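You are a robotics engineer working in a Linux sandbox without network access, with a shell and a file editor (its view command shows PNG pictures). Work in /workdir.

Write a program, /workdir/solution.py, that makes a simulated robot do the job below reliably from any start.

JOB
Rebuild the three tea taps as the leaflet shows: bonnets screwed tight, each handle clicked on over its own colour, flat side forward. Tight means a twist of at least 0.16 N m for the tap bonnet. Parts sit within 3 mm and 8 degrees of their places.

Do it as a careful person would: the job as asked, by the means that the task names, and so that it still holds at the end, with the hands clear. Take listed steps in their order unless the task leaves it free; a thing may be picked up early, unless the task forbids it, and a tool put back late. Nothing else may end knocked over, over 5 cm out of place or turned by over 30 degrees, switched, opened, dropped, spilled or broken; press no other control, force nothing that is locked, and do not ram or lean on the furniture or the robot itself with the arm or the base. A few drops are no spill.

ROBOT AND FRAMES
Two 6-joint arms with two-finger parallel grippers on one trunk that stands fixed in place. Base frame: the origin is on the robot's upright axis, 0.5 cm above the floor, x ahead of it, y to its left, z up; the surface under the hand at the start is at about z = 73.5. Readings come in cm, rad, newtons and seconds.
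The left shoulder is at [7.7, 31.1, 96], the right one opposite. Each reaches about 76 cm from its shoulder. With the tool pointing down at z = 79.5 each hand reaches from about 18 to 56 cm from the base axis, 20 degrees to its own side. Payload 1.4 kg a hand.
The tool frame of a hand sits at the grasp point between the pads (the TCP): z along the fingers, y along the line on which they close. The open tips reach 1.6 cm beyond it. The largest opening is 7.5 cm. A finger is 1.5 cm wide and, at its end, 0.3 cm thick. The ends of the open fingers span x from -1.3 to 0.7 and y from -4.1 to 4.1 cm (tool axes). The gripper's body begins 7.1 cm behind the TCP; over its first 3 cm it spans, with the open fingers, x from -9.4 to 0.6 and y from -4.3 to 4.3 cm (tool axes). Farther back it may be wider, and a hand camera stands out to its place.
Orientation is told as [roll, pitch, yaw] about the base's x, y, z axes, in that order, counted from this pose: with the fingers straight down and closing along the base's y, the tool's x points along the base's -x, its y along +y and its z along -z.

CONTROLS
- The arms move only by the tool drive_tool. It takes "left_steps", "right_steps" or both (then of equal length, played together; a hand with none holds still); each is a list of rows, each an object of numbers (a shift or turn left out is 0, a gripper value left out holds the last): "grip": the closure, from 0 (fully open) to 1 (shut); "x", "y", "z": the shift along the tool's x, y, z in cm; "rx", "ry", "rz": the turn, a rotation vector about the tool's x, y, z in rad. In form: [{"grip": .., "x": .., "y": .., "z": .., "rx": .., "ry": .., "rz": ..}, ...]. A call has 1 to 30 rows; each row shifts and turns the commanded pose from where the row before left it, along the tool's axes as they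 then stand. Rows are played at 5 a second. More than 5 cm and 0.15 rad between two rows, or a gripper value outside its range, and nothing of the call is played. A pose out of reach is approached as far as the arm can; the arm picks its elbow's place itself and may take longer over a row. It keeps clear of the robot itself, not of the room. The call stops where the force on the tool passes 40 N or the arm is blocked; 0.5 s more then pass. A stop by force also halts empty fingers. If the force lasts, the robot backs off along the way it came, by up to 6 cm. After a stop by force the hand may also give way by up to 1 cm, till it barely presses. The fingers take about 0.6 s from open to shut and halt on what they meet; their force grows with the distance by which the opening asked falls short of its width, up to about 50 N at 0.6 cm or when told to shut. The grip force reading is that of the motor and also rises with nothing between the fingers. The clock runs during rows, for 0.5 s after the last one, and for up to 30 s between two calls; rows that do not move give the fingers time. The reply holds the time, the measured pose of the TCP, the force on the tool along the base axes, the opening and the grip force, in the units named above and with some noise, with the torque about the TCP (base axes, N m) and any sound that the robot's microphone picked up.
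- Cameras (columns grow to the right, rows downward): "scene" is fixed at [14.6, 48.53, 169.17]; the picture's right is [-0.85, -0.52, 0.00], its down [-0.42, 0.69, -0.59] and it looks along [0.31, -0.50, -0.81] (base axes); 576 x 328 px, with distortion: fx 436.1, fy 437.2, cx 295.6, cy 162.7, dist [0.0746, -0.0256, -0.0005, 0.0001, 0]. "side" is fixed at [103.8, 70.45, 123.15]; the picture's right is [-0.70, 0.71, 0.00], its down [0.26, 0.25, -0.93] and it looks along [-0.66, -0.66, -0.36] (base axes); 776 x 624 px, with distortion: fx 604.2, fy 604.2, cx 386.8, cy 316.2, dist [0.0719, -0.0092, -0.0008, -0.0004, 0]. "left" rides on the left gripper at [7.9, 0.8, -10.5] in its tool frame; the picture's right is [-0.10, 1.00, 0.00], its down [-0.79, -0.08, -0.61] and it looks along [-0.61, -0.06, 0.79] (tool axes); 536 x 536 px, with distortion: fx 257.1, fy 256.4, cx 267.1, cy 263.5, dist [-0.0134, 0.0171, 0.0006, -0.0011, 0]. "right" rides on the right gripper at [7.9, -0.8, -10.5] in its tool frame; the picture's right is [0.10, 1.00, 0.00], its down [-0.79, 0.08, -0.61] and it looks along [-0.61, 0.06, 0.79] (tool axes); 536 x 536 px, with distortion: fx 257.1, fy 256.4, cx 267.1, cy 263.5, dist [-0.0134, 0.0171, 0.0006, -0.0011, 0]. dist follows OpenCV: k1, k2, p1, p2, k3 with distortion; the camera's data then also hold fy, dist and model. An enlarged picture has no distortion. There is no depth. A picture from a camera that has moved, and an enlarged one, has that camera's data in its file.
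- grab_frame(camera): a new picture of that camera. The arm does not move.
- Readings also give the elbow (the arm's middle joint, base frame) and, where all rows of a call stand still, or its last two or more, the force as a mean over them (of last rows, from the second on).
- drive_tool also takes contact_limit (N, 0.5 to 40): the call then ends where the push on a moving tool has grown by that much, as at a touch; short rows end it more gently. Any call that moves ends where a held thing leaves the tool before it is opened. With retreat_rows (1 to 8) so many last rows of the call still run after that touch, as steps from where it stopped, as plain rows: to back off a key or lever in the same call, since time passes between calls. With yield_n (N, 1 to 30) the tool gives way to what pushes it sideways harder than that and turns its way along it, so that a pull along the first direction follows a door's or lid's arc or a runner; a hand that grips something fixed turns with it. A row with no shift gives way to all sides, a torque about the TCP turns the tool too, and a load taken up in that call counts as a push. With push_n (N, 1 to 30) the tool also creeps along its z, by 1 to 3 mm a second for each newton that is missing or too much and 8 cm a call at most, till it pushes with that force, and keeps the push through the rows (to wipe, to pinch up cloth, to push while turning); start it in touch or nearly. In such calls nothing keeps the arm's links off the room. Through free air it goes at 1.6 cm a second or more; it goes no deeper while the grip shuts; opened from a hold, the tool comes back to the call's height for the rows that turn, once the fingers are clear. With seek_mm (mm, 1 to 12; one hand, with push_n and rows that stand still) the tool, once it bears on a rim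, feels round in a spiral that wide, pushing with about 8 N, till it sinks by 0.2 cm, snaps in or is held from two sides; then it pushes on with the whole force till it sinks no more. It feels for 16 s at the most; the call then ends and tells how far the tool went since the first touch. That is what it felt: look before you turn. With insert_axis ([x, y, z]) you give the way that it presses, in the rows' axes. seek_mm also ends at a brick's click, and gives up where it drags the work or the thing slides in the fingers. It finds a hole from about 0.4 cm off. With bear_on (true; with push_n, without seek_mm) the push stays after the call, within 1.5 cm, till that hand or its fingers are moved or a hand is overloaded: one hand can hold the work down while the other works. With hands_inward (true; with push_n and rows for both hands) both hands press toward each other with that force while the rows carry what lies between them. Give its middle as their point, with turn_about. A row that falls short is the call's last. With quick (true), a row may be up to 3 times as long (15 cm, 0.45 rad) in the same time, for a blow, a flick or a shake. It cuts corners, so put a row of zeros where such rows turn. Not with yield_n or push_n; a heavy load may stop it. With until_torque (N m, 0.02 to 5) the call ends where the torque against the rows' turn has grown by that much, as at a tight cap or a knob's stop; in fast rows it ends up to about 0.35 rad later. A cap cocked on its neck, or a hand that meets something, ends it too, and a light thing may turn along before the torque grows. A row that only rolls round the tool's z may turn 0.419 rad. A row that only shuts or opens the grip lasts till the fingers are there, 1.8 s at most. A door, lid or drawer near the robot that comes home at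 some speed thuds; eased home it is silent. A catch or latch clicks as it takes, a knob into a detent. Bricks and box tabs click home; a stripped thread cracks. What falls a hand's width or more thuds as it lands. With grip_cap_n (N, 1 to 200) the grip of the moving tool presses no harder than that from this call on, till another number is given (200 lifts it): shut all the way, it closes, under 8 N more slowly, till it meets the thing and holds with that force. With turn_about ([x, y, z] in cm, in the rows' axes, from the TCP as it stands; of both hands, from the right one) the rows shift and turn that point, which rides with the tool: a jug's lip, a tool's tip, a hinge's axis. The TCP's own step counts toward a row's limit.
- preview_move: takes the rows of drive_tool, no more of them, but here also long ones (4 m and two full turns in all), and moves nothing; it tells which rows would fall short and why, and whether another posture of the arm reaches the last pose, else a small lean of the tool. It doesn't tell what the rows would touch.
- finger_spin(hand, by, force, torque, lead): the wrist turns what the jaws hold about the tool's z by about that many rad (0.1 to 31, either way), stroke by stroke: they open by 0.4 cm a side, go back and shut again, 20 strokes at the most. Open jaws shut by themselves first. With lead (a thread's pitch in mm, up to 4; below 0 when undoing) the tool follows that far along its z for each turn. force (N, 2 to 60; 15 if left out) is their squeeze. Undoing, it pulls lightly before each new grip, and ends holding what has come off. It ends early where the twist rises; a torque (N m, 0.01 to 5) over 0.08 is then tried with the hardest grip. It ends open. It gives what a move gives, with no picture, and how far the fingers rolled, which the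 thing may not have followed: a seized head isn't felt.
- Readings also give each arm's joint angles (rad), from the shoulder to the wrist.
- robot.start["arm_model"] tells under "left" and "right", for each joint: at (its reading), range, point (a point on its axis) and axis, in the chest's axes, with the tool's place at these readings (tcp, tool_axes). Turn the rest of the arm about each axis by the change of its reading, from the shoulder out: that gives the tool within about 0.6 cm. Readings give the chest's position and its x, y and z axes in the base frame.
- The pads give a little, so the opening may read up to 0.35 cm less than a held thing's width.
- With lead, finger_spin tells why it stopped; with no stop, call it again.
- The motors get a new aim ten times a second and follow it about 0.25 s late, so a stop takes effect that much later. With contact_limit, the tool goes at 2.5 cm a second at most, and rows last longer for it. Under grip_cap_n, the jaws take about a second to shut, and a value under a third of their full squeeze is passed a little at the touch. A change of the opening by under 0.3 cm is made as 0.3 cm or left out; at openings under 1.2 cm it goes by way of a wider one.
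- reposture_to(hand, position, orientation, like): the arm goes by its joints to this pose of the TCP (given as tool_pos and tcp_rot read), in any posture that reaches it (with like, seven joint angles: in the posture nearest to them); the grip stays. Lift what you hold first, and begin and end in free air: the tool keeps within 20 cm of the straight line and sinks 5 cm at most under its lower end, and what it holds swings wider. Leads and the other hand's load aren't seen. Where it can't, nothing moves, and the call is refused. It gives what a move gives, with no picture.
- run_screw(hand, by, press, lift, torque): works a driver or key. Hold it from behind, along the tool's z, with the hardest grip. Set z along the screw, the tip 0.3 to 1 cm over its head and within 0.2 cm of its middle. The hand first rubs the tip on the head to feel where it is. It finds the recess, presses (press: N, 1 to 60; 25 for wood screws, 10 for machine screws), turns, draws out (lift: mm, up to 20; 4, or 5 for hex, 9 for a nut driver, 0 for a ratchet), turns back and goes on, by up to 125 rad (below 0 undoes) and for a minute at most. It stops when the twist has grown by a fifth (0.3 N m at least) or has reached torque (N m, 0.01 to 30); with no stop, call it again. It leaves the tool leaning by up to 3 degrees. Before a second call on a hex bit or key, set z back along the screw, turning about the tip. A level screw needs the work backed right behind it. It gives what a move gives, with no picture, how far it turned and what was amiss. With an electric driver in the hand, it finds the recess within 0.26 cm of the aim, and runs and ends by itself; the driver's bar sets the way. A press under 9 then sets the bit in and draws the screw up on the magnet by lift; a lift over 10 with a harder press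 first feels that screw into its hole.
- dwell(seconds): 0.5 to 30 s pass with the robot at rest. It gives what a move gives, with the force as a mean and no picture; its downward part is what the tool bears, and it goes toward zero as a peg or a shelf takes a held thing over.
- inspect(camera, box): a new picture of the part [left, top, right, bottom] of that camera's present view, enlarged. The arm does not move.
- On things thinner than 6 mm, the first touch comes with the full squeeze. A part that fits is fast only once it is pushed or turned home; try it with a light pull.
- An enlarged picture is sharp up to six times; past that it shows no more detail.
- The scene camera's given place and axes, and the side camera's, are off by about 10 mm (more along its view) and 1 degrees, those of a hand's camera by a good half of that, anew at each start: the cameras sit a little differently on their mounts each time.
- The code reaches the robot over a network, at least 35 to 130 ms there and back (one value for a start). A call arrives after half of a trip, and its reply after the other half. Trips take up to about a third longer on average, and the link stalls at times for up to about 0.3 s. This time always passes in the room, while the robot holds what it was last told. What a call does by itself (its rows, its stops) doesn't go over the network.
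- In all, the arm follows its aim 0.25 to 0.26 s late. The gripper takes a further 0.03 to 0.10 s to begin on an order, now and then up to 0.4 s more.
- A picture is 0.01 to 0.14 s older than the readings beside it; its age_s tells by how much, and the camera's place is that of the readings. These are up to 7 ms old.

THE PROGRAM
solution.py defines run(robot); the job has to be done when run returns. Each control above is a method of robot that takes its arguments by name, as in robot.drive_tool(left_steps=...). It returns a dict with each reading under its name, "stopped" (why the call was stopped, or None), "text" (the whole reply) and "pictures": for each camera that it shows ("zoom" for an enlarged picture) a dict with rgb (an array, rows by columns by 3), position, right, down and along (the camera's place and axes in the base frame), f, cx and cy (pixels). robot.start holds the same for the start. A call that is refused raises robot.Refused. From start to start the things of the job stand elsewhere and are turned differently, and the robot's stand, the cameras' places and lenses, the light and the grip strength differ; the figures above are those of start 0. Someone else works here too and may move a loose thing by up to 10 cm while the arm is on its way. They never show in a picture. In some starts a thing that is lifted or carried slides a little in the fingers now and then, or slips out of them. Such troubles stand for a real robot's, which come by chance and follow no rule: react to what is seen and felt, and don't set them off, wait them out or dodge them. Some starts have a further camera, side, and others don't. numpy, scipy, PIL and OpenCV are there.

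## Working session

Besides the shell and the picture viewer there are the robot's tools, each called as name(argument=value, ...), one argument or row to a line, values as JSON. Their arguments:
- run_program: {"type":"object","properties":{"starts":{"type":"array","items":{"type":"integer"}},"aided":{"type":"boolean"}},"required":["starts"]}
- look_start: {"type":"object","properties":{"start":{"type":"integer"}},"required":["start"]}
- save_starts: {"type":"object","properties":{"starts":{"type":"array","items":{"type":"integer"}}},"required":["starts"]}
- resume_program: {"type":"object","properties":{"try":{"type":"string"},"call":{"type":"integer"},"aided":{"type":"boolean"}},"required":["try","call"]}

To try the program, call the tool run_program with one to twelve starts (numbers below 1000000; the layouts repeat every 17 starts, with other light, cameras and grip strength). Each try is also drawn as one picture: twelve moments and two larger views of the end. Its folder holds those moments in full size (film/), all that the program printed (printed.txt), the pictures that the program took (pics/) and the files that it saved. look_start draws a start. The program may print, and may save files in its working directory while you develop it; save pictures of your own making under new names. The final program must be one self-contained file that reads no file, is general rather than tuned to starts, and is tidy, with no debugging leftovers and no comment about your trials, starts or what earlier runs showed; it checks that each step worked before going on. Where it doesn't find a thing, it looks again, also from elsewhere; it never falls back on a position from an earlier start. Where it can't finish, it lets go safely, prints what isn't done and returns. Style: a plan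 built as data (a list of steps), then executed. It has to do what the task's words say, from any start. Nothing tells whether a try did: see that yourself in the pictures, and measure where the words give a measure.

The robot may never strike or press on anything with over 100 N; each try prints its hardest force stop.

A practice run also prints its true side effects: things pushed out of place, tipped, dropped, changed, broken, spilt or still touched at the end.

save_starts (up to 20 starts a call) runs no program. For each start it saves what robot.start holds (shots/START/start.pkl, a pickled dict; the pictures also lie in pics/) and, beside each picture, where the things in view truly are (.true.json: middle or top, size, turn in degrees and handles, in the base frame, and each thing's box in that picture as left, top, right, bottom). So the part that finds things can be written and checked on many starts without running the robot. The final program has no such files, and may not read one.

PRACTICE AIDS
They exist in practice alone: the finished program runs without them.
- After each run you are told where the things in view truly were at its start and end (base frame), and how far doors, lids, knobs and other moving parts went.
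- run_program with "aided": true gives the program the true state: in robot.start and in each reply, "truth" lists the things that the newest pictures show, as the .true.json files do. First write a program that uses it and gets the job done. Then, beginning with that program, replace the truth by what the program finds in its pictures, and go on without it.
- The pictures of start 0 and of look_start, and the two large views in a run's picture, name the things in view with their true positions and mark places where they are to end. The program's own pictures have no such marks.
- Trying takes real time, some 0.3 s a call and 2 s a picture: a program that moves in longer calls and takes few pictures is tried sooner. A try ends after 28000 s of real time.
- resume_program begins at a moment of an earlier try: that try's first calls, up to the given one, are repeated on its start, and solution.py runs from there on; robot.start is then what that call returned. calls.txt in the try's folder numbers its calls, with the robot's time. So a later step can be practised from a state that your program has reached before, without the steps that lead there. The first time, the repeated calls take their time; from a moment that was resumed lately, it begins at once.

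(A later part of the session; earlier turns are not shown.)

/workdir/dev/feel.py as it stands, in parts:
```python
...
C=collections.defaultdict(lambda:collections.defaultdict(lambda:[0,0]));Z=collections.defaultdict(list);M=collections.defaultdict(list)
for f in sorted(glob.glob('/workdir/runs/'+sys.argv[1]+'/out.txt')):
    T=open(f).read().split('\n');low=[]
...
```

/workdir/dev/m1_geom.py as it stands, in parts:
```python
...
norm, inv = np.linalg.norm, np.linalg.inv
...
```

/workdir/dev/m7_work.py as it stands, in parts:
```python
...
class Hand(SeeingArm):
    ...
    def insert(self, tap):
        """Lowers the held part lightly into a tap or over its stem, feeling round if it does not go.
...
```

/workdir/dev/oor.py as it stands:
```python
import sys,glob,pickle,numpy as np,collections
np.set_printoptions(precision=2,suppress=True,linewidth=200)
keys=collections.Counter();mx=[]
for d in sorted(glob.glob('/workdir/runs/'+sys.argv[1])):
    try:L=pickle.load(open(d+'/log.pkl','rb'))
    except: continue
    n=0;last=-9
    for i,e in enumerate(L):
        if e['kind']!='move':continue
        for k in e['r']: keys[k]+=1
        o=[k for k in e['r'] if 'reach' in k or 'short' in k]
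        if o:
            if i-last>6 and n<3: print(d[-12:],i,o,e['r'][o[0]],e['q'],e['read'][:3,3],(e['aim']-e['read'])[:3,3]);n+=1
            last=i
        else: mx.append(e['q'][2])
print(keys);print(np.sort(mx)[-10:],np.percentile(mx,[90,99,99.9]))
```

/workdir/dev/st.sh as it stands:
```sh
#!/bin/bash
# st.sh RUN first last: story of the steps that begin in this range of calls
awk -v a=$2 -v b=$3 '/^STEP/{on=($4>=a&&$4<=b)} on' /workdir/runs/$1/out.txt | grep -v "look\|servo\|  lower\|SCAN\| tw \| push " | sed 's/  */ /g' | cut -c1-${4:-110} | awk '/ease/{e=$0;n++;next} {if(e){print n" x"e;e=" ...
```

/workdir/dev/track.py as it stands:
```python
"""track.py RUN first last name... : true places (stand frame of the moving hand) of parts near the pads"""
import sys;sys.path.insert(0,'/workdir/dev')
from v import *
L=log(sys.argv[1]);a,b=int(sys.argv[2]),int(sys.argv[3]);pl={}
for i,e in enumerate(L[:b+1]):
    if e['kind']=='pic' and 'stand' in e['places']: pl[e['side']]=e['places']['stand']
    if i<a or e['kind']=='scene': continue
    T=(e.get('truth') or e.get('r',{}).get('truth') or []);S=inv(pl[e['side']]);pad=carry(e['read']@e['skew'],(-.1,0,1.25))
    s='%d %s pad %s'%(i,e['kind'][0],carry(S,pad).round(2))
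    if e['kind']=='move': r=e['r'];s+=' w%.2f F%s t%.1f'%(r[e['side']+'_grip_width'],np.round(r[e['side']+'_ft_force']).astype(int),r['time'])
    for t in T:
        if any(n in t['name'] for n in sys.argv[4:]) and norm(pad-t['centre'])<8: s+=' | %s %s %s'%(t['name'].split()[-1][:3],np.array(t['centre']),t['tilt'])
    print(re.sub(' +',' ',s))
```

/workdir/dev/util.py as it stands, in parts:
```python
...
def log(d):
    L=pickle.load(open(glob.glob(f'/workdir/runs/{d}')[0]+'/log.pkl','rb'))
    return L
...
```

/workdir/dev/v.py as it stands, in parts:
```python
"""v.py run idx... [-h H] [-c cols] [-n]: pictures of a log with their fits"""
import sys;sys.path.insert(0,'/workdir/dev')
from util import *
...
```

run_program(
  starts=[300,301,302,303,304,305,306,307,308,309,310,311],
  aided=true,
)

```text
start 300: the program ran to its end; ended at 1436 s after 1306 calls; force stops 0; side effects: none; picture: runs/030_start300/film.png
truly, at the start (base frame, cm): rubber seat plug middle [54.9, 26.5, 76.1], turned -97.0 degrees; white stem middle [60.9, 25.8, 76.7], turned -97.0 degrees; steel spring middle [66.9, 25.1, 76.1], turned -97.0 degrees; rubber seat plug middle [54.3, 21.0, 76.1], turned -97.0 degrees; white stem middle [60.3, 20.3, 76.7], turned -97.0 degrees; steel spring middle [66.2, 19.6, 76.1], turned -97.0 degrees; rubber seat plug middle [53.7, 15.6, 76.1], turned -97.0 degrees; white stem middle [59.6, 14.9, 76.7], turned -97.0 degrees; steel spring middle [65.6, 14.2, 76.1], turned -97.0 degrees; tap bonnet middle [41.5, -29.1, 76.2], turned -113.0 degrees; red tap handle middle [48.1, -37.9, 77.9], turned -113.0 degrees; tap bonnet middle [39.4, -34.2, 76.2], turned -113.0 degrees; yellow tap handle middle [45.9, -42.9, 77.9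], turned -113.0 degrees; tap bonnet middle [37.2, -39.2, 76.2], turned -113.0 degrees; green tap handle middle [50.3, -32.8, 77.9], turned -113.0 degrees; blue peg board middle [44.0, -36.1, 74.8], turned -113.0 degrees
truly, at the end (base frame, cm): rubber seat plug middle [49.7, -15.7, 81.9], turned -143.0 degrees; white stem middle [49.6, -15.7, 84.5], turned -144.0 degrees; steel spring middle [49.6, -15.7, 84.2], turned -146.0 degrees; rubber seat plug middle [50.3, -6.2, 81.9], turned -123.0 degrees; white stem middle [50.3, -6.2, 84.5], turned -124.0 degrees; steel spring middle [50.3, -6.3, 84.2], turned -133.0 degrees; rubber seat plug middle [51.0, 3.2, 81.9], turned -113.0 degrees; white stem middle [51.0, 3.2, 84.5], turned -120.0 degrees; tap bonnet middle [51.0, 3.3, 84.2], turned -91.0 degrees; red tap handle middle [51.0, 3.3, 88.9], turned -94.0 degrees; tap bonnet middle [50.3, -6.2, 84.2], turned -94.0 degrees; yellow tap handle middle [50.3, -6.2, 88.9], turned -94.0 degrees; tap bonnet middle [49.6, -15.7, 84.2], turned -92.0 degrees; green tap handle middle [49.6, -15.7, 88.9], turned -95.0 degrees; blue peg board middle [43.9, -36.1, 74.8], turned -113.0 degrees; kitchen roll middle [63.4, 43.0, 85.4], turned -94.0 degrees

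start 301: the program ran to its end; ended at 1600 s after 1440 calls; force stops 0; side effects: none; picture: runs/030_start301/film.png
truly, at the start (base frame, cm): rubber seat plug middle [53.2, 30.0, 76.9], turned -73.0 degrees; white stem middle [58.9, 31.8, 77.5], turned -73.0 degrees; steel spring middle [64.7, 33.6, 76.9], turned -73.0 degrees; rubber seat plug middle [54.9, 24.8, 76.9], turned -73.0 degrees; white stem middle [60.6, 26.6, 77.5], turned -73.0 degrees; steel spring middle [66.3, 28.4, 76.9], turned -73.0 degrees; rubber seat plug middle [56.5, 19.5, 76.9], turned -73.0 degrees; white stem middle [62.2, 21.3, 77.5], turned -73.0 degrees; steel spring middle [68.0, 23.1, 76.9], turned -73.0 degrees; tap bonnet middle [37.6, -25.7, 77.0], turned -89.0 degrees; red tap handle middle [47.2, -31.1, 78.7], turned -89.0 degrees; tap bonnet middle [37.7, -31.2, 77.0], turned -89.0 degrees; yellow tap handle middle [47.2, -36.6, 78.7], turned -89.0 degrees; tap bonnet middle [37.7, -36.7, 77.0], turned -89.0 degrees; green tap handle middle [47.1, -25.6, 78.7], turned -89.0 degrees; blue peg board middle [42.7, -31.1, 75.6], turned -89.0 degrees
truly, at the end (base frame, cm): rubber seat plug middle [50.5, -2.7, 82.7], turned -108.0 degrees; white stem middle [50.5, -2.7, 85.3], turned -128.0 degrees; steel spring middle [50.5, -2.7, 85.0], turned -117.0 degrees; rubber seat plug middle [50.7, -12.2, 82.7], turned -109.0 degrees; white stem middle [50.7, -12.2, 85.3], turned -135.0 degrees; steel spring middle [50.8, -12.2, 85.0], turned -119.0 degrees; rubber seat plug middle [50.3, 6.8, 82.7], turned -88.0 degrees; white stem middle [50.3, 6.8, 85.3], turned -99.0 degrees; steel spring middle [50.3, 6.8, 85.0], turned -110.0 degrees; tap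 bonnet middle [50.3, 6.8, 85.0], turned -119.0 degrees; red tap handle middle [50.3, 6.8, 89.7], turned -89.0 degrees; tap bonnet middle [50.5, -2.7, 85.0], turned -82.0 degrees; yellow tap handle middle [50.5, -2.7, 89.7], turned -89.0 degrees; tap bonnet middle [50.7, -12.2, 85.0], turned -67.0 degrees; green tap handle middle [50.7, -12.2, 89.7], turned -89.0 degrees; blue peg board middle [42.6, -31.1, 75.6], turned -89.0 degrees

start 302: the program ran to its end; ended at 1639 s after 1581 calls; force stops 0; side effects: none; picture: runs/030_start302/film.png
truly, at the start (base frame, cm): rubber seat plug middle [47.9, 24.7, 76.4], turned -61.0 degrees; white stem middle [53.2, 27.6, 77.1], turned -61.0 degrees; steel spring middle [58.4, 30.6, 76.4], turned -61.0 degrees; rubber seat plug middle [50.6, 19.9, 76.4], turned -61.0 degrees; white stem middle [55.8, 22.8, 77.1], turned -61.0 degrees; steel spring middle [61.1, 25.8, 76.4], turned -61.0 degrees; rubber seat plug middle [53.3, 15.1, 76.4], turned -61.0 degrees; white stem middle [58.5, 18.0, 77.1], turned -61.0 degrees; steel spring middle [63.8, 21.0, 76.4], turned -61.0 degrees; tap bonnet middle [52.0, -22.4, 76.5], turned -89.0 degrees; red tap handle middle [61.7, -27.7, 78.2], turned -89.0 degrees; tap bonnet middle [52.2, -27.9, 76.5], turned -89.0 degrees; yellow tap handle middle [61.8, -33.2, 78.2], turned -89.0 degrees; tap bonnet middle [52.3, -33.4, 76.5], turned -89.0 degrees; green tap handle middle [61.5, -22.2, 78.2], turned -89.0 degrees; kitchen roll middle [62.3, 45.3, 85.7], turned -91.0 degrees
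truly, at the end (base frame, cm): rubber seat plug middle [52.1, 5.0, 82.2], turned -82.0 degrees; white stem middle [52.0, -4.5, 84.9], turned -100.0 degrees; steel spring middle [51.8, -14.0, 84.5], turned -112.0 degrees; rubber seat plug middle [52.0, -4.5, 82.2], turned -73.0 degrees; white stem middle [51.7, -14.0, 84.9], turned -103.0 degrees; steel spring middle [52.1, -4.5, 84.5], turned -114.0 degrees; rubber seat plug middle [51.7, -14.0, 82.2], turned -91.0 degrees; white stem middle [52.1, 5.0, 84.9], turned -69.0 degrees; steel spring middle [52.0, 5.1, 84.5], turned -118.0 degrees; tap bonnet middle [51.8, -14.0, 84.6], turned -71.0 degrees; red tap handle middle [52.1, 5.0, 89.3], turned -91.0 degrees; tap bonnet middle [52.1, 5.0, 84.6], turned -38.0 degrees; yellow tap handle middle [51.9, -4.5, 89.3], turned -92.0 degrees; tap bonnet middle [51.9, -4.5, 84.6], turned -42.0 degrees; green tap handle middle [51.8, -14.0, 89.3], turned -92.0 degrees; kitchen roll middle [62.3, 45.3, 85.7], turned -91.0 degrees

start 303: the program ran to its end; ended at 1422 s after 1341 calls; force stops 0; side effects: none; picture: runs/030_start303/film.png
truly, at the start (base frame, cm): rubber seat plug middle [40.7, 32.9, 76.2], turned -47.0 degrees; white stem middle [45.1, 36.9, 76.8], turned -47.0 degrees; steel spring middle [49.5, 41.0, 76.2], turned -47.0 degrees; rubber seat plug middle [44.4, 28.8, 76.2], turned -47.0 degrees; white stem middle [48.8, 32.9, 76.8], turned -47.0 degrees; steel spring middle [53.2, 37.0, 76.2], turned -47.0 degrees; rubber seat plug middle [48.2, 24.8, 76.2], turned -47.0 degrees; white stem middle [52.6, 28.8, 76.8], turned -47.0 degrees; steel spring middle [57.0, 32.9, 76.2], turned -47.0 degrees; tap bonnet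 middle [50.2, -17.6, 76.3], turned -100.0 degrees; red tap handle middle [58.7, -24.7, 78.0], turned -100.0 degrees; tap bonnet middle [49.3, -23.1, 76.3], turned -100.0 degrees; yellow tap handle middle [57.8, -30.1, 78.0], turned -100.0 degrees; tap bonnet middle [48.4, -28.5, 76.3], turned -100.0 degrees; green tap handle middle [59.6, -19.2, 78.0], turned -100.0 degrees; kitchen roll middle [55.6, 54.0, 85.5], turned -84.0 degrees
truly, at the end (base frame, cm): rubber seat plug middle [50.4, 12.7, 82.0], turned -75.0 degrees; white stem middle [50.4, 12.8, 84.6], turned -85.0 degrees; steel spring middle [50.5, 12.8, 84.3], turned -126.0 degrees; rubber seat plug middle [51.5, 3.3, 82.0], turned -73.0 degrees; white stem middle [51.4, 3.3, 84.6], turned -97.0 degrees; steel spring middle [52.6, -6.2, 84.3], turned -113.0 degrees; rubber seat plug middle [52.5, -6.2, 82.0], turned -72.0 degrees; white stem middle [52.5, -6.2, 84.6], turned -83.0 degrees; steel spring middle [51.5, 3.3, 84.3], turned -122.0 degrees; tap bonnet middle [50.5, 12.7, 84.3], turned -82.0 degrees; red tap handle middle [50.5, 12.7, 89.1], turned -84.0 degrees; tap bonnet middle [52.5, -6.2, 84.3], turned -79.0 degrees; yellow tap handle middle [51.5, 3.3, 89.1], turned -85.0 degrees; tap bonnet middle [51.5, 3.3, 84.3], turned -79.0 degrees; green tap handle middle [52.5, -6.2, 89.1], turned -85.0 degrees; blue drain board middle [48.8, 32.9, 74.6], turned -47.0 degrees

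start 304: the program ran to its end; ended at 1657 s after 1347 calls; force stops 0; side effects: none; picture: runs/030_start304/film.png
truly, at the start (base frame, cm): rubber seat plug middle [50.6, 37.0, 75.4], turned -117.0 degrees; white stem middle [55.9, 34.3, 76.0], turned -117.0 degrees; steel spring middle [61.3, 31.5, 75.4], turned -117.0 degrees; rubber seat plug middle [48.1, 32.1, 75.4], turned -117.0 degrees; white stem middle [53.4, 29.4, 76.0], turned -117.0 degrees; steel spring middle [58.7, 26.6, 75.4], turned -117.0 degrees; rubber seat plug middle [45.5, 27.2, 75.4], turned -117.0 degrees; white stem middle [50.9, 24.5, 76.0], turned -117.0 degrees; steel spring middle [56.2, 21.7, 75.4], turned -117.0 degrees; tap bonnet middle [55.4, -23.4, 75.5], turned -93.0 degrees; red tap handle middle [64.7, -29.3, 77.2], turned -93.0 degrees; tap bonnet middle [55.2, -28.9, 75.5], turned -93.0 degrees; yellow tap handle middle [64.5, -34.8, 77.2], turned -93.0 degrees; tap bonnet middle [55.0, -34.4, 75.5], turned -93.0 degrees; green tap handle middle [64.9, -23.8, 77.2], turned -93.0 degrees; kitchen roll middle [56.6, 49.9, 84.7], turned -86.0 degrees
truly, at the end (base frame, cm): rubber seat plug middle [50.9, -10.0, 81.2], turned 161.0 degrees; white stem middle [49.7, 8.9, 83.8], turned -116.0 degrees; steel spring middle [50.4, -0.7, 83.5], turned -127.0 degrees; rubber seat plug middle [50.3, -0.6, 81.2], turned -152.0 degrees; white stem middle [50.8, -10.1, 83.8], turned 107.0 degrees; steel spring middle [54.3, -10.9, 74.4], turned 179.0 degrees; tap bonnet middle [50.3, -0.6, 83.5], turned -96.0 degrees; red tap handle middle [64.7, -29.3, 77.2], turned -93.0 degrees; tap bonnet middle [50.8, -10.0, 83.5], turned -28.0 degrees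; yellow tap handle middle [50.3, -0.6, 88.2], turned -88.0 degrees; tap bonnet middle [54.9, -34.4, 75.5], turned -93.0 degrees; green tap handle middle [50.8, -10.0, 88.2], turned -87.0 degrees; kitchen roll middle [56.6, 49.9, 84.7], turned -86.0 degrees; blue drain board middle [53.4, 29.4, 73.8], turned -117.0 degrees; blue peg board middle [60.2, -29.1, 74.1], turned -93.0 degrees
Giving up on a step: no hand can take the spring
Not done: fit red spring
Not done: fit red bonnet
Not done: tighten red bonnet
Not done: fit red handle
Not done: click red handle

start 305: the program ran to its end; ended at 1506 s after 1400 calls; force stops 0; side effects: none; picture: runs/030_start305/film.png
truly, at the start (base frame, cm): rubber seat plug middle [49.3, 36.0, 76.5], turned -99.0 degrees; white stem middle [55.2, 35.1, 77.2], turned -99.0 degrees; steel spring middle [61.1, 34.2, 76.5], turned -99.0 degrees; rubber seat plug middle [48.4, 30.6, 76.5], turned -99.0 degrees; white stem middle [54.4, 29.7, 77.2], turned -99.0 degrees; steel spring middle [60.3, 28.8, 76.5], turned -99.0 degrees; rubber seat plug middle [47.6, 25.1, 76.5], turned -99.0 degrees; white stem middle [53.5, 24.2, 77.2], turned -99.0 degrees; steel spring middle [59.5, 23.3, 76.5], turned -99.0 degrees; tap bonnet middle [46.0, -23.1, 76.6], turned -83.0 degrees; red tap handle middle [56.1, -27.3, 78.3], turned -83.0 degrees; tap bonnet middle [46.7, -28.5, 76.6], turned -83.0 degrees; yellow tap handle middle [56.8, -32.8, 78.3], turned -83.0 degrees; tap bonnet middle [47.4, -34.0, 76.6], turned -83.0 degrees; green tap handle middle [55.4, -21.9, 78.3], turned -83.0 degrees; kitchen roll middle [58.3, 50.9, 85.8], turned -87.0 degrees
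truly, at the end (base frame, cm): rubber seat plug middle [52.1, -9.0, 82.3], turned -164.0 degrees; white stem middle [52.1, -9.0, 85.0], turned -155.0 degrees; steel spring middle [51.0, 9.9, 84.6], turned -107.0 degrees; rubber seat plug middle [51.6, 0.5, 82.3], turned -143.0 degrees; white stem middle [51.6, 0.5, 85.0], turned -137.0 degrees; steel spring middle [52.1, -9.0, 84.6], turned -147.0 degrees; rubber seat plug middle [51.0, 10.0, 82.3], turned -116.0 degrees; white stem middle [51.0, 9.9, 85.0], turned -125.0 degrees; steel spring middle [51.6, 0.5, 84.6], turned -126.0 degrees; tap bonnet middle [52.1, -9.0, 84.7], turned -81.0 degrees; red tap handle middle [51.1, 9.9, 89.4], turned -87.0 degrees; tap bonnet middle [51.6, 0.4, 84.6], turned -93.0 degrees; yellow tap handle middle [51.6, 0.4, 89.4], turned -87.0 degrees; tap bonnet middle [51.1, 9.9, 84.6], turned -63.0 degrees; green tap handle middle [52.1, -9.0, 89.4], turned -87.0 degrees; blue peg board middle [51.6, -27.9, 75.2], turned -83.0 degrees

start 306: the program ran to its end; ended at 1633 s after 1388 calls; force stops 0; side effects: none; picture: runs/030_start306/film.png
truly, at the start (base frame, cm): rubber seat plug middle [45.0, 25.1, 76.9], turned -89.0 degrees; white stem middle [51.0, 25.2, 77.5], turned -89.0 degrees; steel spring middle [57.0, 25.3, 76.9], turned -89.0 degrees; rubber seat plug middle [45.1, 19.6, 76.9], turned -89.0 degrees; white stem middle [51.1, 19.7, 77.5], turned -89.0 degrees; steel spring middle [57.1, 19.8, 76.9], turned -89.0 degrees; rubber seat plug middle [45.1, 14.1, 76.9], turned -89.0 degrees; white stem middle [51.1, 14.2, 77.5], turned -89.0 degrees; steel spring middle [57.1, 14.3, 76.9], turned -89.0 degrees; tap bonnet middle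 [50.8, -27.1, 77.0], turned -61.0 degrees; red tap handle middle [61.7, -27.3, 78.7], turned -61.0 degrees; tap bonnet middle [53.4, -31.9, 77.0], turned -61.0 degrees; yellow tap handle middle [64.4, -32.1, 78.7], turned -61.0 degrees; tap bonnet middle [56.1, -36.7, 77.0], turned -61.0 degrees; green tap handle middle [59.1, -22.5, 78.7], turned -61.0 degrees; kitchen roll middle [60.5, 46.2, 86.2], turned -91.0 degrees
truly, at the end (base frame, cm): rubber seat plug middle [50.3, -3.6, 82.7], turned -109.0 degrees; white stem middle [50.3, -3.6, 85.3], turned -132.0 degrees; steel spring middle [50.2, -13.1, 85.0], turned -131.0 degrees; rubber seat plug middle [50.4, 5.9, 82.7], turned -100.0 degrees; white stem middle [50.5, 5.9, 85.3], turned -110.0 degrees; steel spring middle [50.3, -3.7, 85.0], turned -119.0 degrees; rubber seat plug middle [50.1, -13.1, 82.7], turned -124.0 degrees; white stem middle [50.2, -13.2, 85.3], turned -112.0 degrees; steel spring middle [50.4, 5.8, 85.0], turned -117.0 degrees; tap bonnet middle [50.4, 5.9, 85.0], turned -4.0 degrees; red tap handle middle [50.4, 5.9, 89.7], turned -91.0 degrees; tap bonnet middle [50.3, -3.6, 85.0], turned -22.0 degrees; yellow tap handle middle [50.3, -3.6, 89.7], turned -90.0 degrees; tap bonnet middle [50.1, -13.1, 85.0], turned -71.0 degrees; green tap handle middle [50.1, -13.1, 89.7], turned -91.0 degrees; kitchen roll middle [60.5, 46.2, 86.2], turned -91.0 degrees

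start 307: the program ran to its end; ended at 1717 s after 1540 calls; force stops 0; side effects: none; picture: runs/030_start307/film.png
truly, at the start (base frame, cm): rubber seat plug middle [46.1, 24.6, 76.5], turned -95.0 degrees; white stem middle [52.1, 24.1, 77.2], turned -95.0 degrees; steel spring middle [58.0, 23.5, 76.5], turned -95.0 degrees; rubber seat plug middle [45.6, 19.2, 76.5], turned -95.0 degrees; white stem middle [51.5, 18.6, 77.2], turned -95.0 degrees; steel spring middle [57.5, 18.0, 76.5], turned -95.0 degrees; rubber seat plug middle [45.0, 13.7, 76.5], turned -95.0 degrees; white stem middle [51.0, 13.1, 77.2], turned -95.0 degrees; steel spring middle [57.0, 12.6, 76.5], turned -95.0 degrees; tap bonnet middle [39.4, -31.0, 76.6], turned -115.0 degrees; red tap handle middle [45.7, -40.0, 78.3], turned -115.0 degrees; tap bonnet middle [37.1, -36.0, 76.6], turned -115.0 degrees; yellow tap handle middle [43.3, -45.0, 78.3], turned -115.0 degrees; tap bonnet middle [34.7, -41.0, 76.6], turned -115.0 degrees; green tap handle middle [48.0, -35.0, 78.3], turned -115.0 degrees; blue peg board middle [41.6, -38.1, 75.2], turned -115.0 degrees
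truly, at the end (base frame, cm): rubber seat plug middle [50.8, -8.5, 82.3], turned -126.0 degrees; white stem middle [50.8, -8.5, 85.0], turned -136.0 degrees; steel spring middle [49.8, -17.9, 84.6], turned -147.0 degrees; rubber seat plug middle [52.0, 1.0, 82.3], turned -108.0 degrees; white stem middle [51.9, 1.0, 85.0], turned -120.0 degrees; steel spring middle [50.8, -8.6, 84.6], turned -126.0 degrees; rubber seat plug middle [49.7, -17.9, 82.3], turned -135.0 degrees; white stem middle [49.7, -17.9, 85.0], turned -124.0 degrees; steel spring middle [51.9, 0.9, 84.6], turned -131.0 degrees; tap bonnet middle [52.0, 1.0, 84.6], turned -19.0 degrees; red tap handle middle [52.0, 1.0, 89.4], turned -96.0 degrees; tap bonnet middle [50.8, -8.5, 84.6], turned -25.0 degrees; yellow tap handle middle [50.8, -8.5, 89.4], turned -98.0 degrees; tap bonnet middle [49.7, -17.9, 84.6], turned -66.0 degrees; green tap handle middle [49.7, -17.9, 89.4], turned -98.0 degrees; blue peg board middle [41.5, -38.1, 75.2], turned -115.0 degrees

start 308: the program ran to its end; ended at 1547 s after 1327 calls; force stops 0; side effects: none; picture: runs/030_start308/film.png
truly, at the start (base frame, cm): rubber seat plug middle [45.9, 28.8, 75.2], turned -92.0 degrees; white stem middle [51.9, 28.6, 75.9], turned -92.0 degrees; steel spring middle [57.9, 28.5, 75.2], turned -92.0 degrees; rubber seat plug middle [45.7, 23.3, 75.2], turned -92.0 degrees; white stem middle [51.7, 23.1, 75.9], turned -92.0 degrees; steel spring middle [57.7, 23.0, 75.2], turned -92.0 degrees; rubber seat plug middle [45.6, 17.8, 75.2], turned -92.0 degrees; white stem middle [51.6, 17.6, 75.9], turned -92.0 degrees; steel spring middle [57.6, 17.5, 75.2], turned -92.0 degrees; tap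 bonnet middle [54.0, -26.2, 75.3], turned -103.0 degrees; red tap handle middle [62.0, -33.7, 77.0], turned -103.0 degrees; tap bonnet middle [52.7, -31.6, 75.3], turned -103.0 degrees; yellow tap handle middle [60.7, -39.1, 77.0], turned -103.0 degrees; tap bonnet middle [51.5, -37.0, 75.3], turned -103.0 degrees; green tap handle middle [63.2, -28.4, 77.0], turned -103.0 degrees; kitchen roll middle [62.7, 43.0, 84.5], turned -93.0 degrees
truly, at the end (base frame, cm): rubber seat plug middle [51.3, 3.0, 81.0], turned -123.0 degrees; white stem middle [50.8, -6.4, 83.7], turned -125.0 degrees; steel spring middle [50.4, -15.9, 83.3], turned -143.0 degrees; rubber seat plug middle [50.8, -6.4, 81.0], turned -123.0 degrees; white stem middle [51.3, 3.1, 83.7], turned -112.0 degrees; rubber seat plug middle [50.4, -16.0, 81.0], turned -141.0 degrees; white stem middle [50.4, -16.0, 83.7], turned -131.0 degrees; tap bonnet middle [50.8, -6.5, 83.4], turned -80.0 degrees; red tap handle middle [51.3, 3.0, 88.1], turned -94.0 degrees; tap bonnet middle [51.3, 3.0, 83.4], turned -53.0 degrees; yellow tap handle middle [50.8, -6.5, 88.1], turned -93.0 degrees; tap bonnet middle [50.4, -15.9, 83.4], turned -74.0 degrees; green tap handle middle [50.4, -15.9, 88.1], turned -93.0 degrees; blue drain board middle [51.7, 23.2, 73.6], turned -91.0 degrees; kitchen roll middle [62.7, 43.0, 84.5], turned -93.0 degrees; blue peg board middle [57.5, -32.7, 73.9], turned -103.0 degrees

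start 309: the program ran to its end; ended at 1627 s after 1402 calls; force stops 0; side effects: none; picture: runs/030_start309/film.png
truly, at the start (base frame, cm): rubber seat plug middle [42.5, 34.6, 76.7], turned -90.0 degrees; white stem middle [48.5, 34.7, 77.3], turned -90.0 degrees; steel spring middle [54.5, 34.7, 76.7], turned -90.0 degrees; rubber seat plug middle [42.5, 29.1, 76.7], turned -90.0 degrees; white stem middle [48.5, 29.2, 77.3], turned -90.0 degrees; steel spring middle [54.5, 29.2, 76.7], turned -90.0 degrees; rubber seat plug middle [42.5, 23.6, 76.7], turned -90.0 degrees; white stem middle [48.5, 23.7, 77.3], turned -90.0 degrees; steel spring middle [54.5, 23.7, 76.7], turned -90.0 degrees; tap bonnet middle [55.1, -22.3, 76.8], turned -52.0 degrees; red tap handle middle [66.0, -20.8, 78.5], turned -52.0 degrees; tap bonnet middle [58.5, -26.7, 76.8], turned -52.0 degrees; yellow tap handle middle [69.3, -25.1, 78.5], turned -52.0 degrees; tap bonnet middle [61.8, -31.0, 76.8], turned -52.0 degrees; green tap handle middle [62.6, -16.5, 78.5], turned -52.0 degrees; kitchen roll middle [53.5, 54.5, 86.0], turned -83.0 degrees
truly, at the end (base frame, cm): rubber seat plug middle [51.3, -5.8, 82.5], turned -163.0 degrees; white stem middle [51.3, -5.8, 85.1], turned -142.0 degrees; steel spring middle [49.0, 13.1, 84.8], turned -102.0 degrees; rubber seat plug middle [50.1, 3.7, 82.5], turned -124.0 degrees; white stem middle [50.1, 3.7, 85.1], turned -121.0 degrees; steel spring middle [51.4, -5.8, 84.8], turned -133.0 degrees; rubber seat plug middle [49.0, 13.1, 82.5], turned -103.0 degrees; white stem middle [48.9, 13.1, 85.1], turned -104.0 degrees; steel spring middle [50.1, 3.6, 84.8], turned -113.0 degrees; tap bonnet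 middle [49.0, 13.1, 84.8], turned -5.0 degrees; red tap handle middle [49.0, 13.1, 89.6], turned -83.0 degrees; tap bonnet middle [50.1, 3.7, 84.8], turned -13.0 degrees; yellow tap handle middle [50.1, 3.7, 89.6], turned -83.0 degrees; tap bonnet middle [51.3, -5.8, 84.8], turned 12.0 degrees; green tap handle middle [51.3, -5.8, 89.6], turned -84.0 degrees; blue drain board middle [48.5, 29.2, 75.1], turned -90.0 degrees

start 310: the program ran to its end; ended at 1671 s after 1232 calls; force stops 1, the hardest at 40 N; side effects: none; picture: runs/030_start310/film.png
truly, at the start (base frame, cm): rubber seat plug middle [44.4, 37.3, 75.6], turned -79.0 degrees; white stem middle [50.3, 38.4, 76.3], turned -79.0 degrees; steel spring middle [56.2, 39.6, 75.6], turned -79.0 degrees; rubber seat plug middle [45.5, 31.9, 75.6], turned -79.0 degrees; white stem middle [51.3, 33.0, 76.3], turned -79.0 degrees; steel spring middle [57.2, 34.2, 75.6], turned -79.0 degrees; rubber seat plug middle [46.5, 26.5, 75.6], turned -79.0 degrees; white stem middle [52.4, 27.6, 76.3], turned -79.0 degrees; steel spring middle [58.3, 28.8, 75.6], turned -79.0 degrees; tap bonnet middle [43.3, -18.2, 75.7], turned -71.0 degrees; red tap handle middle [54.0, -20.3, 77.4], turned -71.0 degrees; tap bonnet middle [45.1, -23.4, 75.7], turned -71.0 degrees; yellow tap handle middle [55.9, -25.5, 77.4], turned -71.0 degrees; tap bonnet middle [46.9, -28.6, 75.7], turned -71.0 degrees; green tap handle middle [52.2, -15.1, 77.4], turned -71.0 degrees; kitchen roll middle [54.7, 55.2, 84.9], turned -83.0 degrees
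truly, at the end (base frame, cm): rubber seat plug middle [49.9, 13.9, 81.4], turned -113.0 degrees; white stem middle [50.3, 38.4, 76.3], turned -79.0 degrees; steel spring middle [56.2, 39.6, 75.6], turned -79.0 degrees; rubber seat plug middle [51.0, 4.5, 81.4], turned -113.0 degrees; white stem middle [49.9, 13.9, 84.1], turned -115.0 degrees; steel spring middle [51.0, 4.4, 83.7], turned -126.0 degrees; rubber seat plug middle [52.0, -4.9, 82.6], turned -93.0 degrees; white stem middle [51.0, 4.4, 84.1], turned -116.0 degrees; steel spring middle [49.9, 13.9, 83.7], turned -116.0 degrees; tap bonnet middle [49.9, 13.9, 83.7], turned -38.0 degrees; red tap handle middle [49.9, 13.9, 88.5], turned -83.0 degrees; tap bonnet middle [45.0, -23.4, 75.7], turned -71.0 degrees; yellow tap handle middle [51.0, 4.5, 88.5], turned -84.0 degrees; tap bonnet middle [51.0, 4.5, 83.7], turned 6.0 degrees; green tap handle middle [52.2, -15.1, 77.4], turned -71.0 degrees; blue drain board middle [51.3, 33.0, 74.0], turned -79.0 degrees
Giving up on a step: the fingers missed the plug
Not done: fit green plug
Not done: seat green plug
Not done: fit green stem
Not done: fit green spring
Not done: fit green bonnet
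Not done: tighten green bonnet
Not done: fit green handle
Not done: click green handle

start 311: the program ran to its end; ended at 1713 s after 1581 calls; force stops 0; side effects: none; picture: runs/030_start311/film.png
truly, at the start (base frame, cm): rubber seat plug middle [47.6, 31.9, 75.5], turned -85.0 degrees; white stem middle [53.5, 32.4, 76.2], turned -85.0 degrees; steel spring middle [59.5, 33.0, 75.5], turned -85.0 degrees; rubber seat plug middle [48.1, 26.4, 75.5], turned -85.0 degrees; white stem middle [54.0, 27.0, 76.2], turned -85.0 degrees; steel spring middle [60.0, 27.5, 75.5], turned -85.0 degrees; rubber seat plug middle [48.6, 20.9, 75.5], turned -85.0 degrees; white stem middle [54.6, 21.5, 76.2], turned -85.0 degrees; steel spring middle [60.5, 22.1, 75.5], turned -85.0 degrees; tap bonnet middle [42.3, -24.4, 75.6], turned -100.0 degrees; red tap handle middle [50.7, -31.4, 77.3], turned -100.0 degrees; tap bonnet middle [41.4, -29.8, 75.6], turned -100.0 degrees; yellow tap handle middle [49.8, -36.8, 77.3], turned -100.0 degrees; tap bonnet middle [40.5, -35.2, 75.6], turned -100.0 degrees; green tap handle middle [51.7, -26.0, 77.3], turned -100.0 degrees; kitchen roll middle [55.3, 48.6, 84.8], turned -87.0 degrees
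truly, at the end (base frame, cm): rubber seat plug middle [48.2, 7.6, 81.3], turned -116.0 degrees; white stem middle [48.8, -1.9, 84.0], turned -126.0 degrees; steel spring middle [48.2, 7.6, 83.6], turned -105.0 degrees; rubber seat plug middle [48.8, -1.9, 81.3], turned -114.0 degrees; white stem middle [49.3, -11.4, 84.0], turned -129.0 degrees; steel spring middle [49.3, -11.4, 83.6], turned -129.0 degrees; rubber seat plug middle [49.3, -11.4, 81.3], turned -107.0 degrees; white stem middle [48.2, 7.6, 84.0], turned -106.0 degrees; tap bonnet middle [48.2, 7.6, 83.6], turned -94.0 degrees; red tap handle middle [48.2, 7.6, 88.4], turned -86.0 degrees; tap bonnet middle [48.8, -1.9, 83.6], turned -96.0 degrees; yellow tap handle middle [48.8, -1.9, 88.4], turned -87.0 degrees; tap bonnet middle [49.3, -11.4, 83.6], turned -87.0 degrees; green tap handle middle [49.3, -11.4, 88.4], turned -87.0 degrees; blue peg board middle [46.3, -30.6, 74.2], turned -100.0 degrees; kitchen roll middle [55.3, 48.6, 84.8], turned -87.0 degrees
```

```bash
cd /workdir && cat > dev/sum.py <<'E'
"""sum.py GLOB: troubles, and springs truly under each bonnet when it was first turned"""
import sys;sys.path.insert(0,'/workdir/dev')
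from v import *
for d in sorted(glob.glob('/workdir/runs/'+sys.argv[1])):
    T=open(d+'/out.txt').read().split('\n');L=log(d.split('/')[-1]);under={}
    for e in L:
        t=e.get('truth') or e.get('r',{}).get('truth') or []
        for b in t:
            if 'bonnet' in b['name'] and 82<b['centre'][2]<86 and any('spring' in s['name'] and norm(np.subtract(s['centre'],b['centre']))<0.35 for s in t): under[round(b['centre'][1]/4.75)]=1
    sw=[l for l in T if 'SWAY' in l]
    print(d[-12:],'springs under bonnets',len(under),'sway',len(sw),'ease',sum(' ease ' in l for l in T),'|',' ; '.join(l[8:60] for l in T if l.startswith('TROUBLE')),'|',[l[6:70] for l in T if '!!' in l and 'snap' not in l][:4])
E
OMP_NUM_THREADS=1 python3 dev/sum.py '030*'; python3 dev/feel.py '030*' 1 | sed 's/np.float64//g'; python3 dev/oor.py '030*' | grep reach | cut -c1-250 | grep -v Counter
```

```text
030_start300 springs under bonnets 3 sway 3 ease 5 |  | []
030_start301 springs under bonnets 3 sway 3 ease 11 |  | []
030_start302 springs under bonnets 3 sway 3 ease 14 |  | []
030_start303 springs under bonnets 3 sway 3 ease 10 |  | []
030_start304 springs under bonnets 2 sway 3 ease 7 | 409 a part did not stay in the green tap ; 699 no hand can take the spring ; 705 no hand can take the spring ; 711 no hand can take the spring ; 717 no hand can take the spring ; 723 no hand can take the spring ; 729 no hand can take the spring ; 756 the bonnet slipped out of the fingers | ['405 428.60 None thud, thud', '755 970.90 stopped in row 7 (right hand): the held thing left th']
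030_start305 springs under bonnets 3 sway 4 ease 17 |  | []
030_start306 springs under bonnets 3 sway 3 ease 6 | 56 the plug is not where it was | []
030_start307 springs under bonnets 3 sway 3 ease 11 | 196 the plug is not where it was | []
030_start308 springs under bonnets 3 sway 3 ease 6 |  | []
030_start309 springs under bonnets 3 sway 3 ease 14 |  | []
030_start310 springs under bonnets 2 sway 2 ease 4 | 80 the plug is askew in the green tap ; 120 the fingers missed the plug ; 143 the plug slipped out of the fingers ; 171 the fingers missed the plug ; 217 the fingers missed the plug ; 266 the fingers missed the plug ; 619 the bonnet slipped out of the fingers ; 1181 the yellow handle is not clicked on straight | ['195 315.80 stopped in row 7 (left hand): the force on the tool p', '618 832.50 stopped in row 7 (left hand): the held thing left the']
030_start311 springs under bonnets 3 sway 3 ease 16 |  | []
plug {('-0.03', '0'): '36/36', ('-0.15', '0'): '1/2', ('0', '0'): '1/1', ('0.13', '0'): '0/1', ('-0.05', '0.13'): '1/1'} [10.51, 10.54]
stem {('-0.03', '0'): '35/35', ('-0.15', '0'): '2/2', ('0', '0'): '2/2', ('0.13', '0'): '0/1', ('-0.05', '0.13'): '1/1', ('-0.05', '-0.13'): '1/1', ('-0.28', '0'): '1/1'} [9.31]
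spring {('-0.03', '0'): '35/36', ('-0.15', '0'): '2/2'} [12.95]
bonnet {('-0.03', '0'): '34/34'} []
handle {('-0.03', '0'): '33/34', ('-0.15', '0'): '0/1', ('0', '0'): '1/1'} [12.62, 12.84]
plug 39 max miss [0.22 0.22 0.22 0.21 0.2  0.18 0.18 0.18 0.18 0.16 0.15 0.15 0.15 0.14] pushes [((0.0), 18), ((4.0), 13), ((2.0), 8)]
press 35 max miss [0.31 0.26 0.25 0.24 0.24 0.22 0.19 0.19 0.19 0.18 0.17 0.16 0.16 0.16] pushes [((11.0), 7), ((10.0), 5), ((12.0), 4), ((8.0), 4), ((13.0), 3), ((9.0), 3), ((15.0), 1), ((14.0), 1)]
stem 42 max miss [0.29 0.28 0.23 0.22 0.2  0.2  0.2  0.19 0.18 0.18 0.18 0.18 0.17 0.17] pushes [((0.0), 21), ((4.0), 10), ((2.0), 10), ((3.0), 1)]
spring 37 max miss [0.25 0.23 0.21 0.21 0.2  0.2  0.2  0.19 0.19 0.18 0.18 0.17 0.17 0.17] pushes [((0.0), 36), ((4.0), 1)]
bonnet 34 max miss [0.3  0.25 0.25 0.23 0.23 0.23 0.23 0.22 0.22 0.19 0.18 0.16 0.16 0.15] pushes [((4.0), 18), ((0.0), 15), ((2.0), 1)]
handle 34 max miss [0.46 0.28 0.28 0.28 0.25 0.24 0.24 0.23 0.21 0.2  0.19 0.19 0.19 0.19] pushes [((0.0), 18), ((4.0), 9), ((2.0), 5), ((3.0), 2)]
```

```bash
cd /workdir && bash dev/st.sh 030_start304 330 405 150; OMP_NUM_THREADS=1 python3 dev/track.py 030_start304 395 406 stem spring plug; echo; bash dev/st.sh 030_start310 10 130 150;  OMP_NUM_THREADS=1 python3 dev/track.py 030_start310 36 84 plug
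```

```text
STEP 10 call 362 fit spring green attempt 0
 EASIEST left 7 38 20 0.71
 examine 367 spring drain board 0.54 283 moved [0. 0.02 0.02] [ 0.05 -0.06 -0.61] alt 0 TRUE [58.7, 26.6, 75.4] tilt 0 yaw -117.0 d [ 0.3 0.1 -0.2]
 closed 375 1.45 [-0.02 -0.05 0.11]
 examine 379 spring left 0.52 256 moved [-0.04 0.05 0.05] [ 0.55 0.12 -0.02] alt 0 TRUE [50.4, -10.4, 90.0] tilt 1 yaw -156.0 d [0.3 0.3 0. ]
 examine 385 spring left 0.49 258 moved [ 0. -0.01 -0. ] [-0.18 0.11 -0.03] alt 0 TRUE [50.9, -10.0, 87.6] tilt 0 yaw -155.0 d [0.2 0.1 0.1]
 LOWERED -0.03 0 10.09
 examine 398 spring left 0.38 231 moved [-0. 0.01 0.01] [-1.1 -0.58 0.09] alt 0 TRUE [50.9, -10.1, 84.2] tilt 1 yaw -155.0 d [0.2 0.2 0.1]
1 x ease [-0.01 0.06 -0.02] 0.10
 examine 402 spring left 0.41 211 moved [ 0.01 -0.02 -0. ] [-1.36 -0.24 -0.1 ] alt 0 TRUE [50.9, -10.0, 83.5] tilt 1 yaw -155.0 d [0.1 0.1 0. ]
 SWAY 403 [ 0.19 -0. -0.03] 0.50 TRUE [50.8, -10.0, 83.8] tilt 0 yaw -165.0 d [ 0.3 -0. -0. ]
 !! 405 428.60 None thud, thud
 examine 408 spring stand 0.10 204 moved [ 0.01 -0.02 -0.32] [ 0.09 0.91 -2.24] alt 0 TRUE [54.4, -10.9, 74.4] tilt 90 yaw 179.0 d [-3.2 1.1 8.9]
 examine 409 stem stand 0.40 114 moved [ 0.83 -0.76 -0.68] [61.38 4.97 73.1 ] alt 31 TRUE [53.6, -14.3, 74.1] tilt 91 yaw -179.0 d [-1.5 3.8 9.2]
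TROUBLE 409 a part did not stay in the green tap
395 m pad [-0.14 -9.31 11.86] w1.45 F[-2 2 0] t419.6 | plu [ 50.9 -10.1 81.2] 0 | ste [ 50.8 -10. 83.8] 1 | spr [50.7 -9.9 84.4] 0
396 m pad [ 0.06 -9.5 11.87] w1.45 F[ 1 -1 1] t420.4 | plu [ 50.9 -10.1 81.2] 0 | ste [ 50.9 -10. 83.8] 0 | spr [ 50.9 -10.1 84.4] 1
397 m pad [ 0.03 -9.48 11.65] w1.45 F[0 0 0] t421.3 | plu [ 50.9 -10.1 81.2] 0 | ste [ 50.9 -10. 83.8] 0 | spr [ 50.9 -10.1 84.2] 1
398 p pad [ 0.03 -9.48 11.65] | plu [ 50.9 -10.1 81.2] 0 | ste [ 50.9 -10. 83.8] 0 | spr [ 50.9 -10.1 84.2] 1
399 p pad [ 0.03 -9.48 11.65] | plu [ 50.9 -10.1 81.2] 0 | ste [ 50.9 -10. 83.8] 0 | spr [ 50.9 -10.1 84.2] 1
400 m pad [-0.14 -9.38 10.95] w1.45 F[-2 2 -1] t424.3 | plu [ 50.9 -10.1 81.2] 0 | ste [ 50.8 -10. 83.8] 0 | spr [50.7 -9.9 83.5] 1
401 m pad [ 0. -9.46 10.9 ] w1.45 F[-1 -1 2] t425.1 | plu [ 50.9 -10.1 81.2] 0 | ste [ 50.8 -10. 83.8] 0 | spr [ 50.9 -10. 83.5] 1
402 p pad [ 0.02 -9.48 10.89] | plu [ 50.9 -10.1 81.2] 0 | ste [ 50.8 -10. 83.8] 0 | spr [ 50.9 -10. 83.5] 1
403 p pad [ 0.02 -9.48 10.89] | plu [ 50.9 -10.1 81.2] 0 | ste [ 50.8 -10. 83.8] 0 | spr [ 50.9 -10. 83.5] 1
404 p pad [ 0.02 -9.48 10.89] | plu [ 50.9 -10.1 81.2] 0 | ste [ 50.8 -10. 83.8] 0 | spr [ 50.9 -10. 83.5] 1
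405 m pad [ 0.04 -10. 10.53] w2.94 F[ 0 -1 0] t428.6 | plu [ 50.8 -10.1 81.2] 1
406 m pad [ -0.03 -10.01 13.82] w2.94 F[ 1 -1 0] t430.5 | plu [ 50.8 -10.1 81.2] 1

STEP 1 call 13 fit plug green attempt 0
 EASIEST left 2 33 -30 0.43
 examine 19 plug drain board 0.64 281 moved [-0.01 -0.03 0.01] [-0.07 -0.11 -0. ] alt 0 TRUE [46.5, 26.5, 75.6] tilt 0 yaw -79.0 d [ 0.2 -0.3 0.9]
 closed 25 1.96 [ 0.09 0.06 -0.04]
 examine 29 plug left 0.49 249 moved [-0.05 0.07 -0. ] [ 0.03 -0.17 0.22] alt 0 TRUE [51.6, -5.0, 86.5] tilt 1 yaw -109.0 d [-0.3 -1.3 1.1]
 examine 34 plug left 0.42 254 moved [-0.05 0.07 0.03] [0.17 0. 0.11] alt 0 TRUE [52.0, -5.0, 84.3] tilt 0 yaw -109.0 d [-0.3 -1.2 1.2]
 LOWERED -0.03 0 9.05
 examine 44 plug left 0.52 83 moved [-0.24 0.29 0.11] [28.07 25.05 -1. ] alt 4 TRUE [52.0, -5.0, 83.7] tilt 0 yaw -109.0 d [-0.6 -0.9 1. ]
 examine 62 plug left 0.49 236 moved [ 0.22 -0.24 0.11] [-23.1 -20.83 0.94] alt 1 TRUE [52.2, -5.1, 84.7] tilt 31 yaw -113.0 d [-1. -0.8 2.1]
 LOWERED -0.15 0 9.09
 examine 74 plug left 0.43 176 moved [-0.07 0.02 -0.2 ] [0.9 1.44 0.08] alt 0 TRUE [51.4, -4.7, 84.2] tilt 1 yaw -112.0 d [-0.4 -1.2 1.3]
 examine 80 plug stand 0.64 111 moved [ 0.51 -0.15 -0.9 ] [24.04 41.92 12.59] alt 51 TRUE [52.1, -5.0, 83.2] tilt 20 yaw -87.0 d [-0.5 -1. 1.6]
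 NOW [-0.77 0.6 9.26] 49 -14
TROUBLE 80 the plug is askew in the green tap
STEP 1 call 81 fit plug green attempt 1
 EASIEST right 2 63 -10 1.06
 examine 93 plug stand 0.49 121 moved [-0.16 -0.19 0.2 ] [-18.9 26.77 13.56] alt 50 TRUE [52.1, -5.0, 83.2] tilt 20 yaw -87.0 d [-0.1 -0.2 0.1]
 closed 119 0.00 [-3.34 -2.05 -0.55]
TROUBLE 120 the fingers missed the plug
STEP 1 call 121 fit plug green attempt 2
 EASIEST left 2 -177 -180 inf
 EASIEST right 2 98 0 3.31
 examine 135 plug stand 0.65 110 moved [ 0.03 -0.04 -0.14] [ -0.69 -15.17 5.36] alt 0 TRUE [52.1, -5.0, 83.2] tilt 18 yaw -88.0 d [ 0. -0.3 -0.1]
 closed 142 2.58 [-0.05 0.09 0.13]
TROUBLE 143 the plug slipped out of the fingers
36 m pad [ 0.07 -9.75 11.21] w1.96 F[0 0 0] t64.4 | plu [52.1 -5.1 84. ] 0
37 m pad [ 0.04 -9.72 11.18] w1.96 F[ 1 -1 0] t65.2 | plu [52. -5.1 83.9] 0
38 m pad [ 0.02 -9.7 10.91] w1.96 F[ 1 -1 3] t66.1 | plu [52. -5. 83.7] 0
39 m pad [ 0.01 -9.69 10.93] w1.96 F[-3 2 2] t66.9 | plu [52. -5. 83.7] 0
40 m pad [ 0.02 -9.7 10.93] w1.96 F[ 1 -1 2] t67.7 | plu [52. -5. 83.7] 0
41 m pad [ 0.02 -9.7 10.88] w1.96 F[-1 1 5] t68.5 | plu [52. -5. 83.7] 0
42 m pad [-0.01 -9.67 10.88] w1.96 F[-1 0 2] t69.4 | plu [52. -5. 83.7] 0
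43 m pad [ 0.03 -9.66 10.78] w1.96 F[ 1 -1 5] t70.2 | plu [52. -5. 83.7] 0
44 p pad [ 0.03 -9.66 10.78] | plu [52. -5. 83.7] 0
45 m pad [ 0. -9.62 11.14] w1.96 F[ 1 -2 -6] t72.5 | plu [52. -5. 83.7] 0
46 m pad [-0.79 -8.83 11.33] w1.93 F[-7 7 6] t74.4 | plu [52. -5. 83.3] 28
47 m pad [-0.77 -8.8 11.37] w1.96 F[-10 9 6] t75.4 | plu [52. -5. 83.3] 28
48 m pad [-0.77 -8.8 11.38] w1.93 F[-12 10 6] t76.4 | plu [52. -5. 83.3] 28
49 m pad [-0.77 -8.8 11.36] w1.96 F[-12 10 7] t77.5 | plu [52. -5. 83.3] 28
50 m pad [-0.77 -8.8 11.35] w1.96 F[-12 10 7] t78.5 | plu [52. -5. 83.3] 28
51 p pad [-0.77 -8.8 11.35] | plu [52. -5. 83.3] 28
52 m pad [-0.71 -8.79 11.76] w1.96 F[ 1 0 -1] t80.1 | plu [52. -4.9 83.4] 29
53 m pad [-0.75 -8.85 11.93] w1.96 F[ 1 0 -1] t81.1 | plu [52. -5. 83.6] 29
54 m pad [-0.58 -9. 12.67] w1.96 F[ 1 -1 0] t82.0 | plu [52.3 -5.2 84.4] 30
55 p pad [ 0.03 -9.46 11.9 ] | plu [52.3 -5.2 84.4] 30
56 m pad [ 0.09 -9.52 12.38] w1.96 F[ 2 -1 -1] t83.4 | plu [52.4 -5.2 84.8] 31
57 m pad [ 0.09 -9.52 12.61] w1.96 F[ 1 -1 0] t84.2 | plu [52.4 -5.3 85.1] 32
58 m pad [ 0.02 -9.45 12.46] w1.96 F[ 0 -1 0] t85.0 | plu [52.3 -5.2 84.9] 31
59 m pad [-0.01 -9.42 12.39] w1.96 F[0 0 0] t85.9 | plu [52.3 -5.2 84.9] 31
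60 m pad [-0.08 -9.38 12.24] w1.96 F[ 0 0 -1] t86.7 | plu [52.2 -5.1 84.7] 31
61 p pad [ 0.02 -9.48 12.05] | plu [52.2 -5.1 84.7] 31
62 p pad [ 0.01 -9.47 12. ] | plu [52.2 -5.1 84.7] 31
63 m pad [-0.01 -9.68 11.65] w1.96 F[-2 2 0] t90.1 | plu [51.3 -4.6 85. ] 1
64 m pad [ 0.01 -9.7 11.91] w1.96 F[-1 1 -2] t91.0 | plu [51.4 -4.6 85.1] 1
65 m pad [ 0.02 -9.65 11.87] w1.96 F[-3 1 0] t91.8 | plu [51.3 -4.6 85.2] 1
66 m pad [ 0.06 -9.68 11.84] w1.96 F[0 0 2] t92.6 | plu [51.4 -4.6 85.2] 1
67 m pad [ 0.04 -9.73 11.58] w1.96 F[0 0 0] t93.4 | plu [51.4 -4.6 84.9] 1
68 m pad [ 0.03 -9.73 11.6 ] w1.96 F[0 0 1] t94.2 | plu [51.4 -4.6 84.9] 1
69 m pad [ 0.02 -9.73 11.4 ] w1.96 F[-1 -1 1] t95.1 | plu [51.4 -4.6 84.7] 1
70 m pad [ 0.03 -9.7 11.41] w1.96 F[-1 0 1] t95.9 | plu [51.4 -4.6 84.7] 1
71 m pad [ 0.05 -9.71 11.09] w1.96 F[0 0 0] t96.7 | plu [51.4 -4.6 84.4] 1
72 m pad [ 0.05 -9.71 11.08] w1.96 F[0 0 1] t97.5 | plu [51.4 -4.6 84.4] 1
73 m pad [ 0.09 -9.76 10.86] w1.96 F[0 1 3] t98.3 | plu [51.4 -4.7 84.2] 1
74 p pad [ 0.09 -9.76 10.86] | plu [51.4 -4.7 84.2] 1
75 m pad [ 0.14 -9.79 11. ] w1.96 F[-1 0 2] t99.5 | plu [51.5 -4.7 84.2] 1
76 p pad [ 0.14 -9.79 11. ] | plu [51.5 -4.7 84.2] 1
77 m pad [ 0.21 -9.78 11. ] w3.75 F[1 0 0] t101.0 | plu [52.1 -4.9 83.2] 20
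78 m pad [ 0.37 -9.93 14.42] w3.75 F[ 0 0 -1] t102.9 | plu [52.1 -5. 83.2] 20
79 p pad [-0.22 -9.42 15.2 ] | plu [52.1 -5. 83.2] 20
80 p pad [-0.24 -9.45 15.12] | plu [52.1 -5. 83.2] 20
81 m pad [-0.25 -9.46 15.07] w3.75 F[ 0 0 -1] t117.2 | plu [52.1 -5. 83.2] 20
82 m pad [-0.25 -9.46 15.06] w4.76 F[ 0 -1 0] t118.0 | plu [52.1 -5. 83.2] 20
83 m pad [-0.17 -9.55 19.99] w4.76 F[ 0 0 -1] t120.2
84 m pad [-29.3 -39.25 22.96] w7.50 F[-1 0 0] t121.1
```

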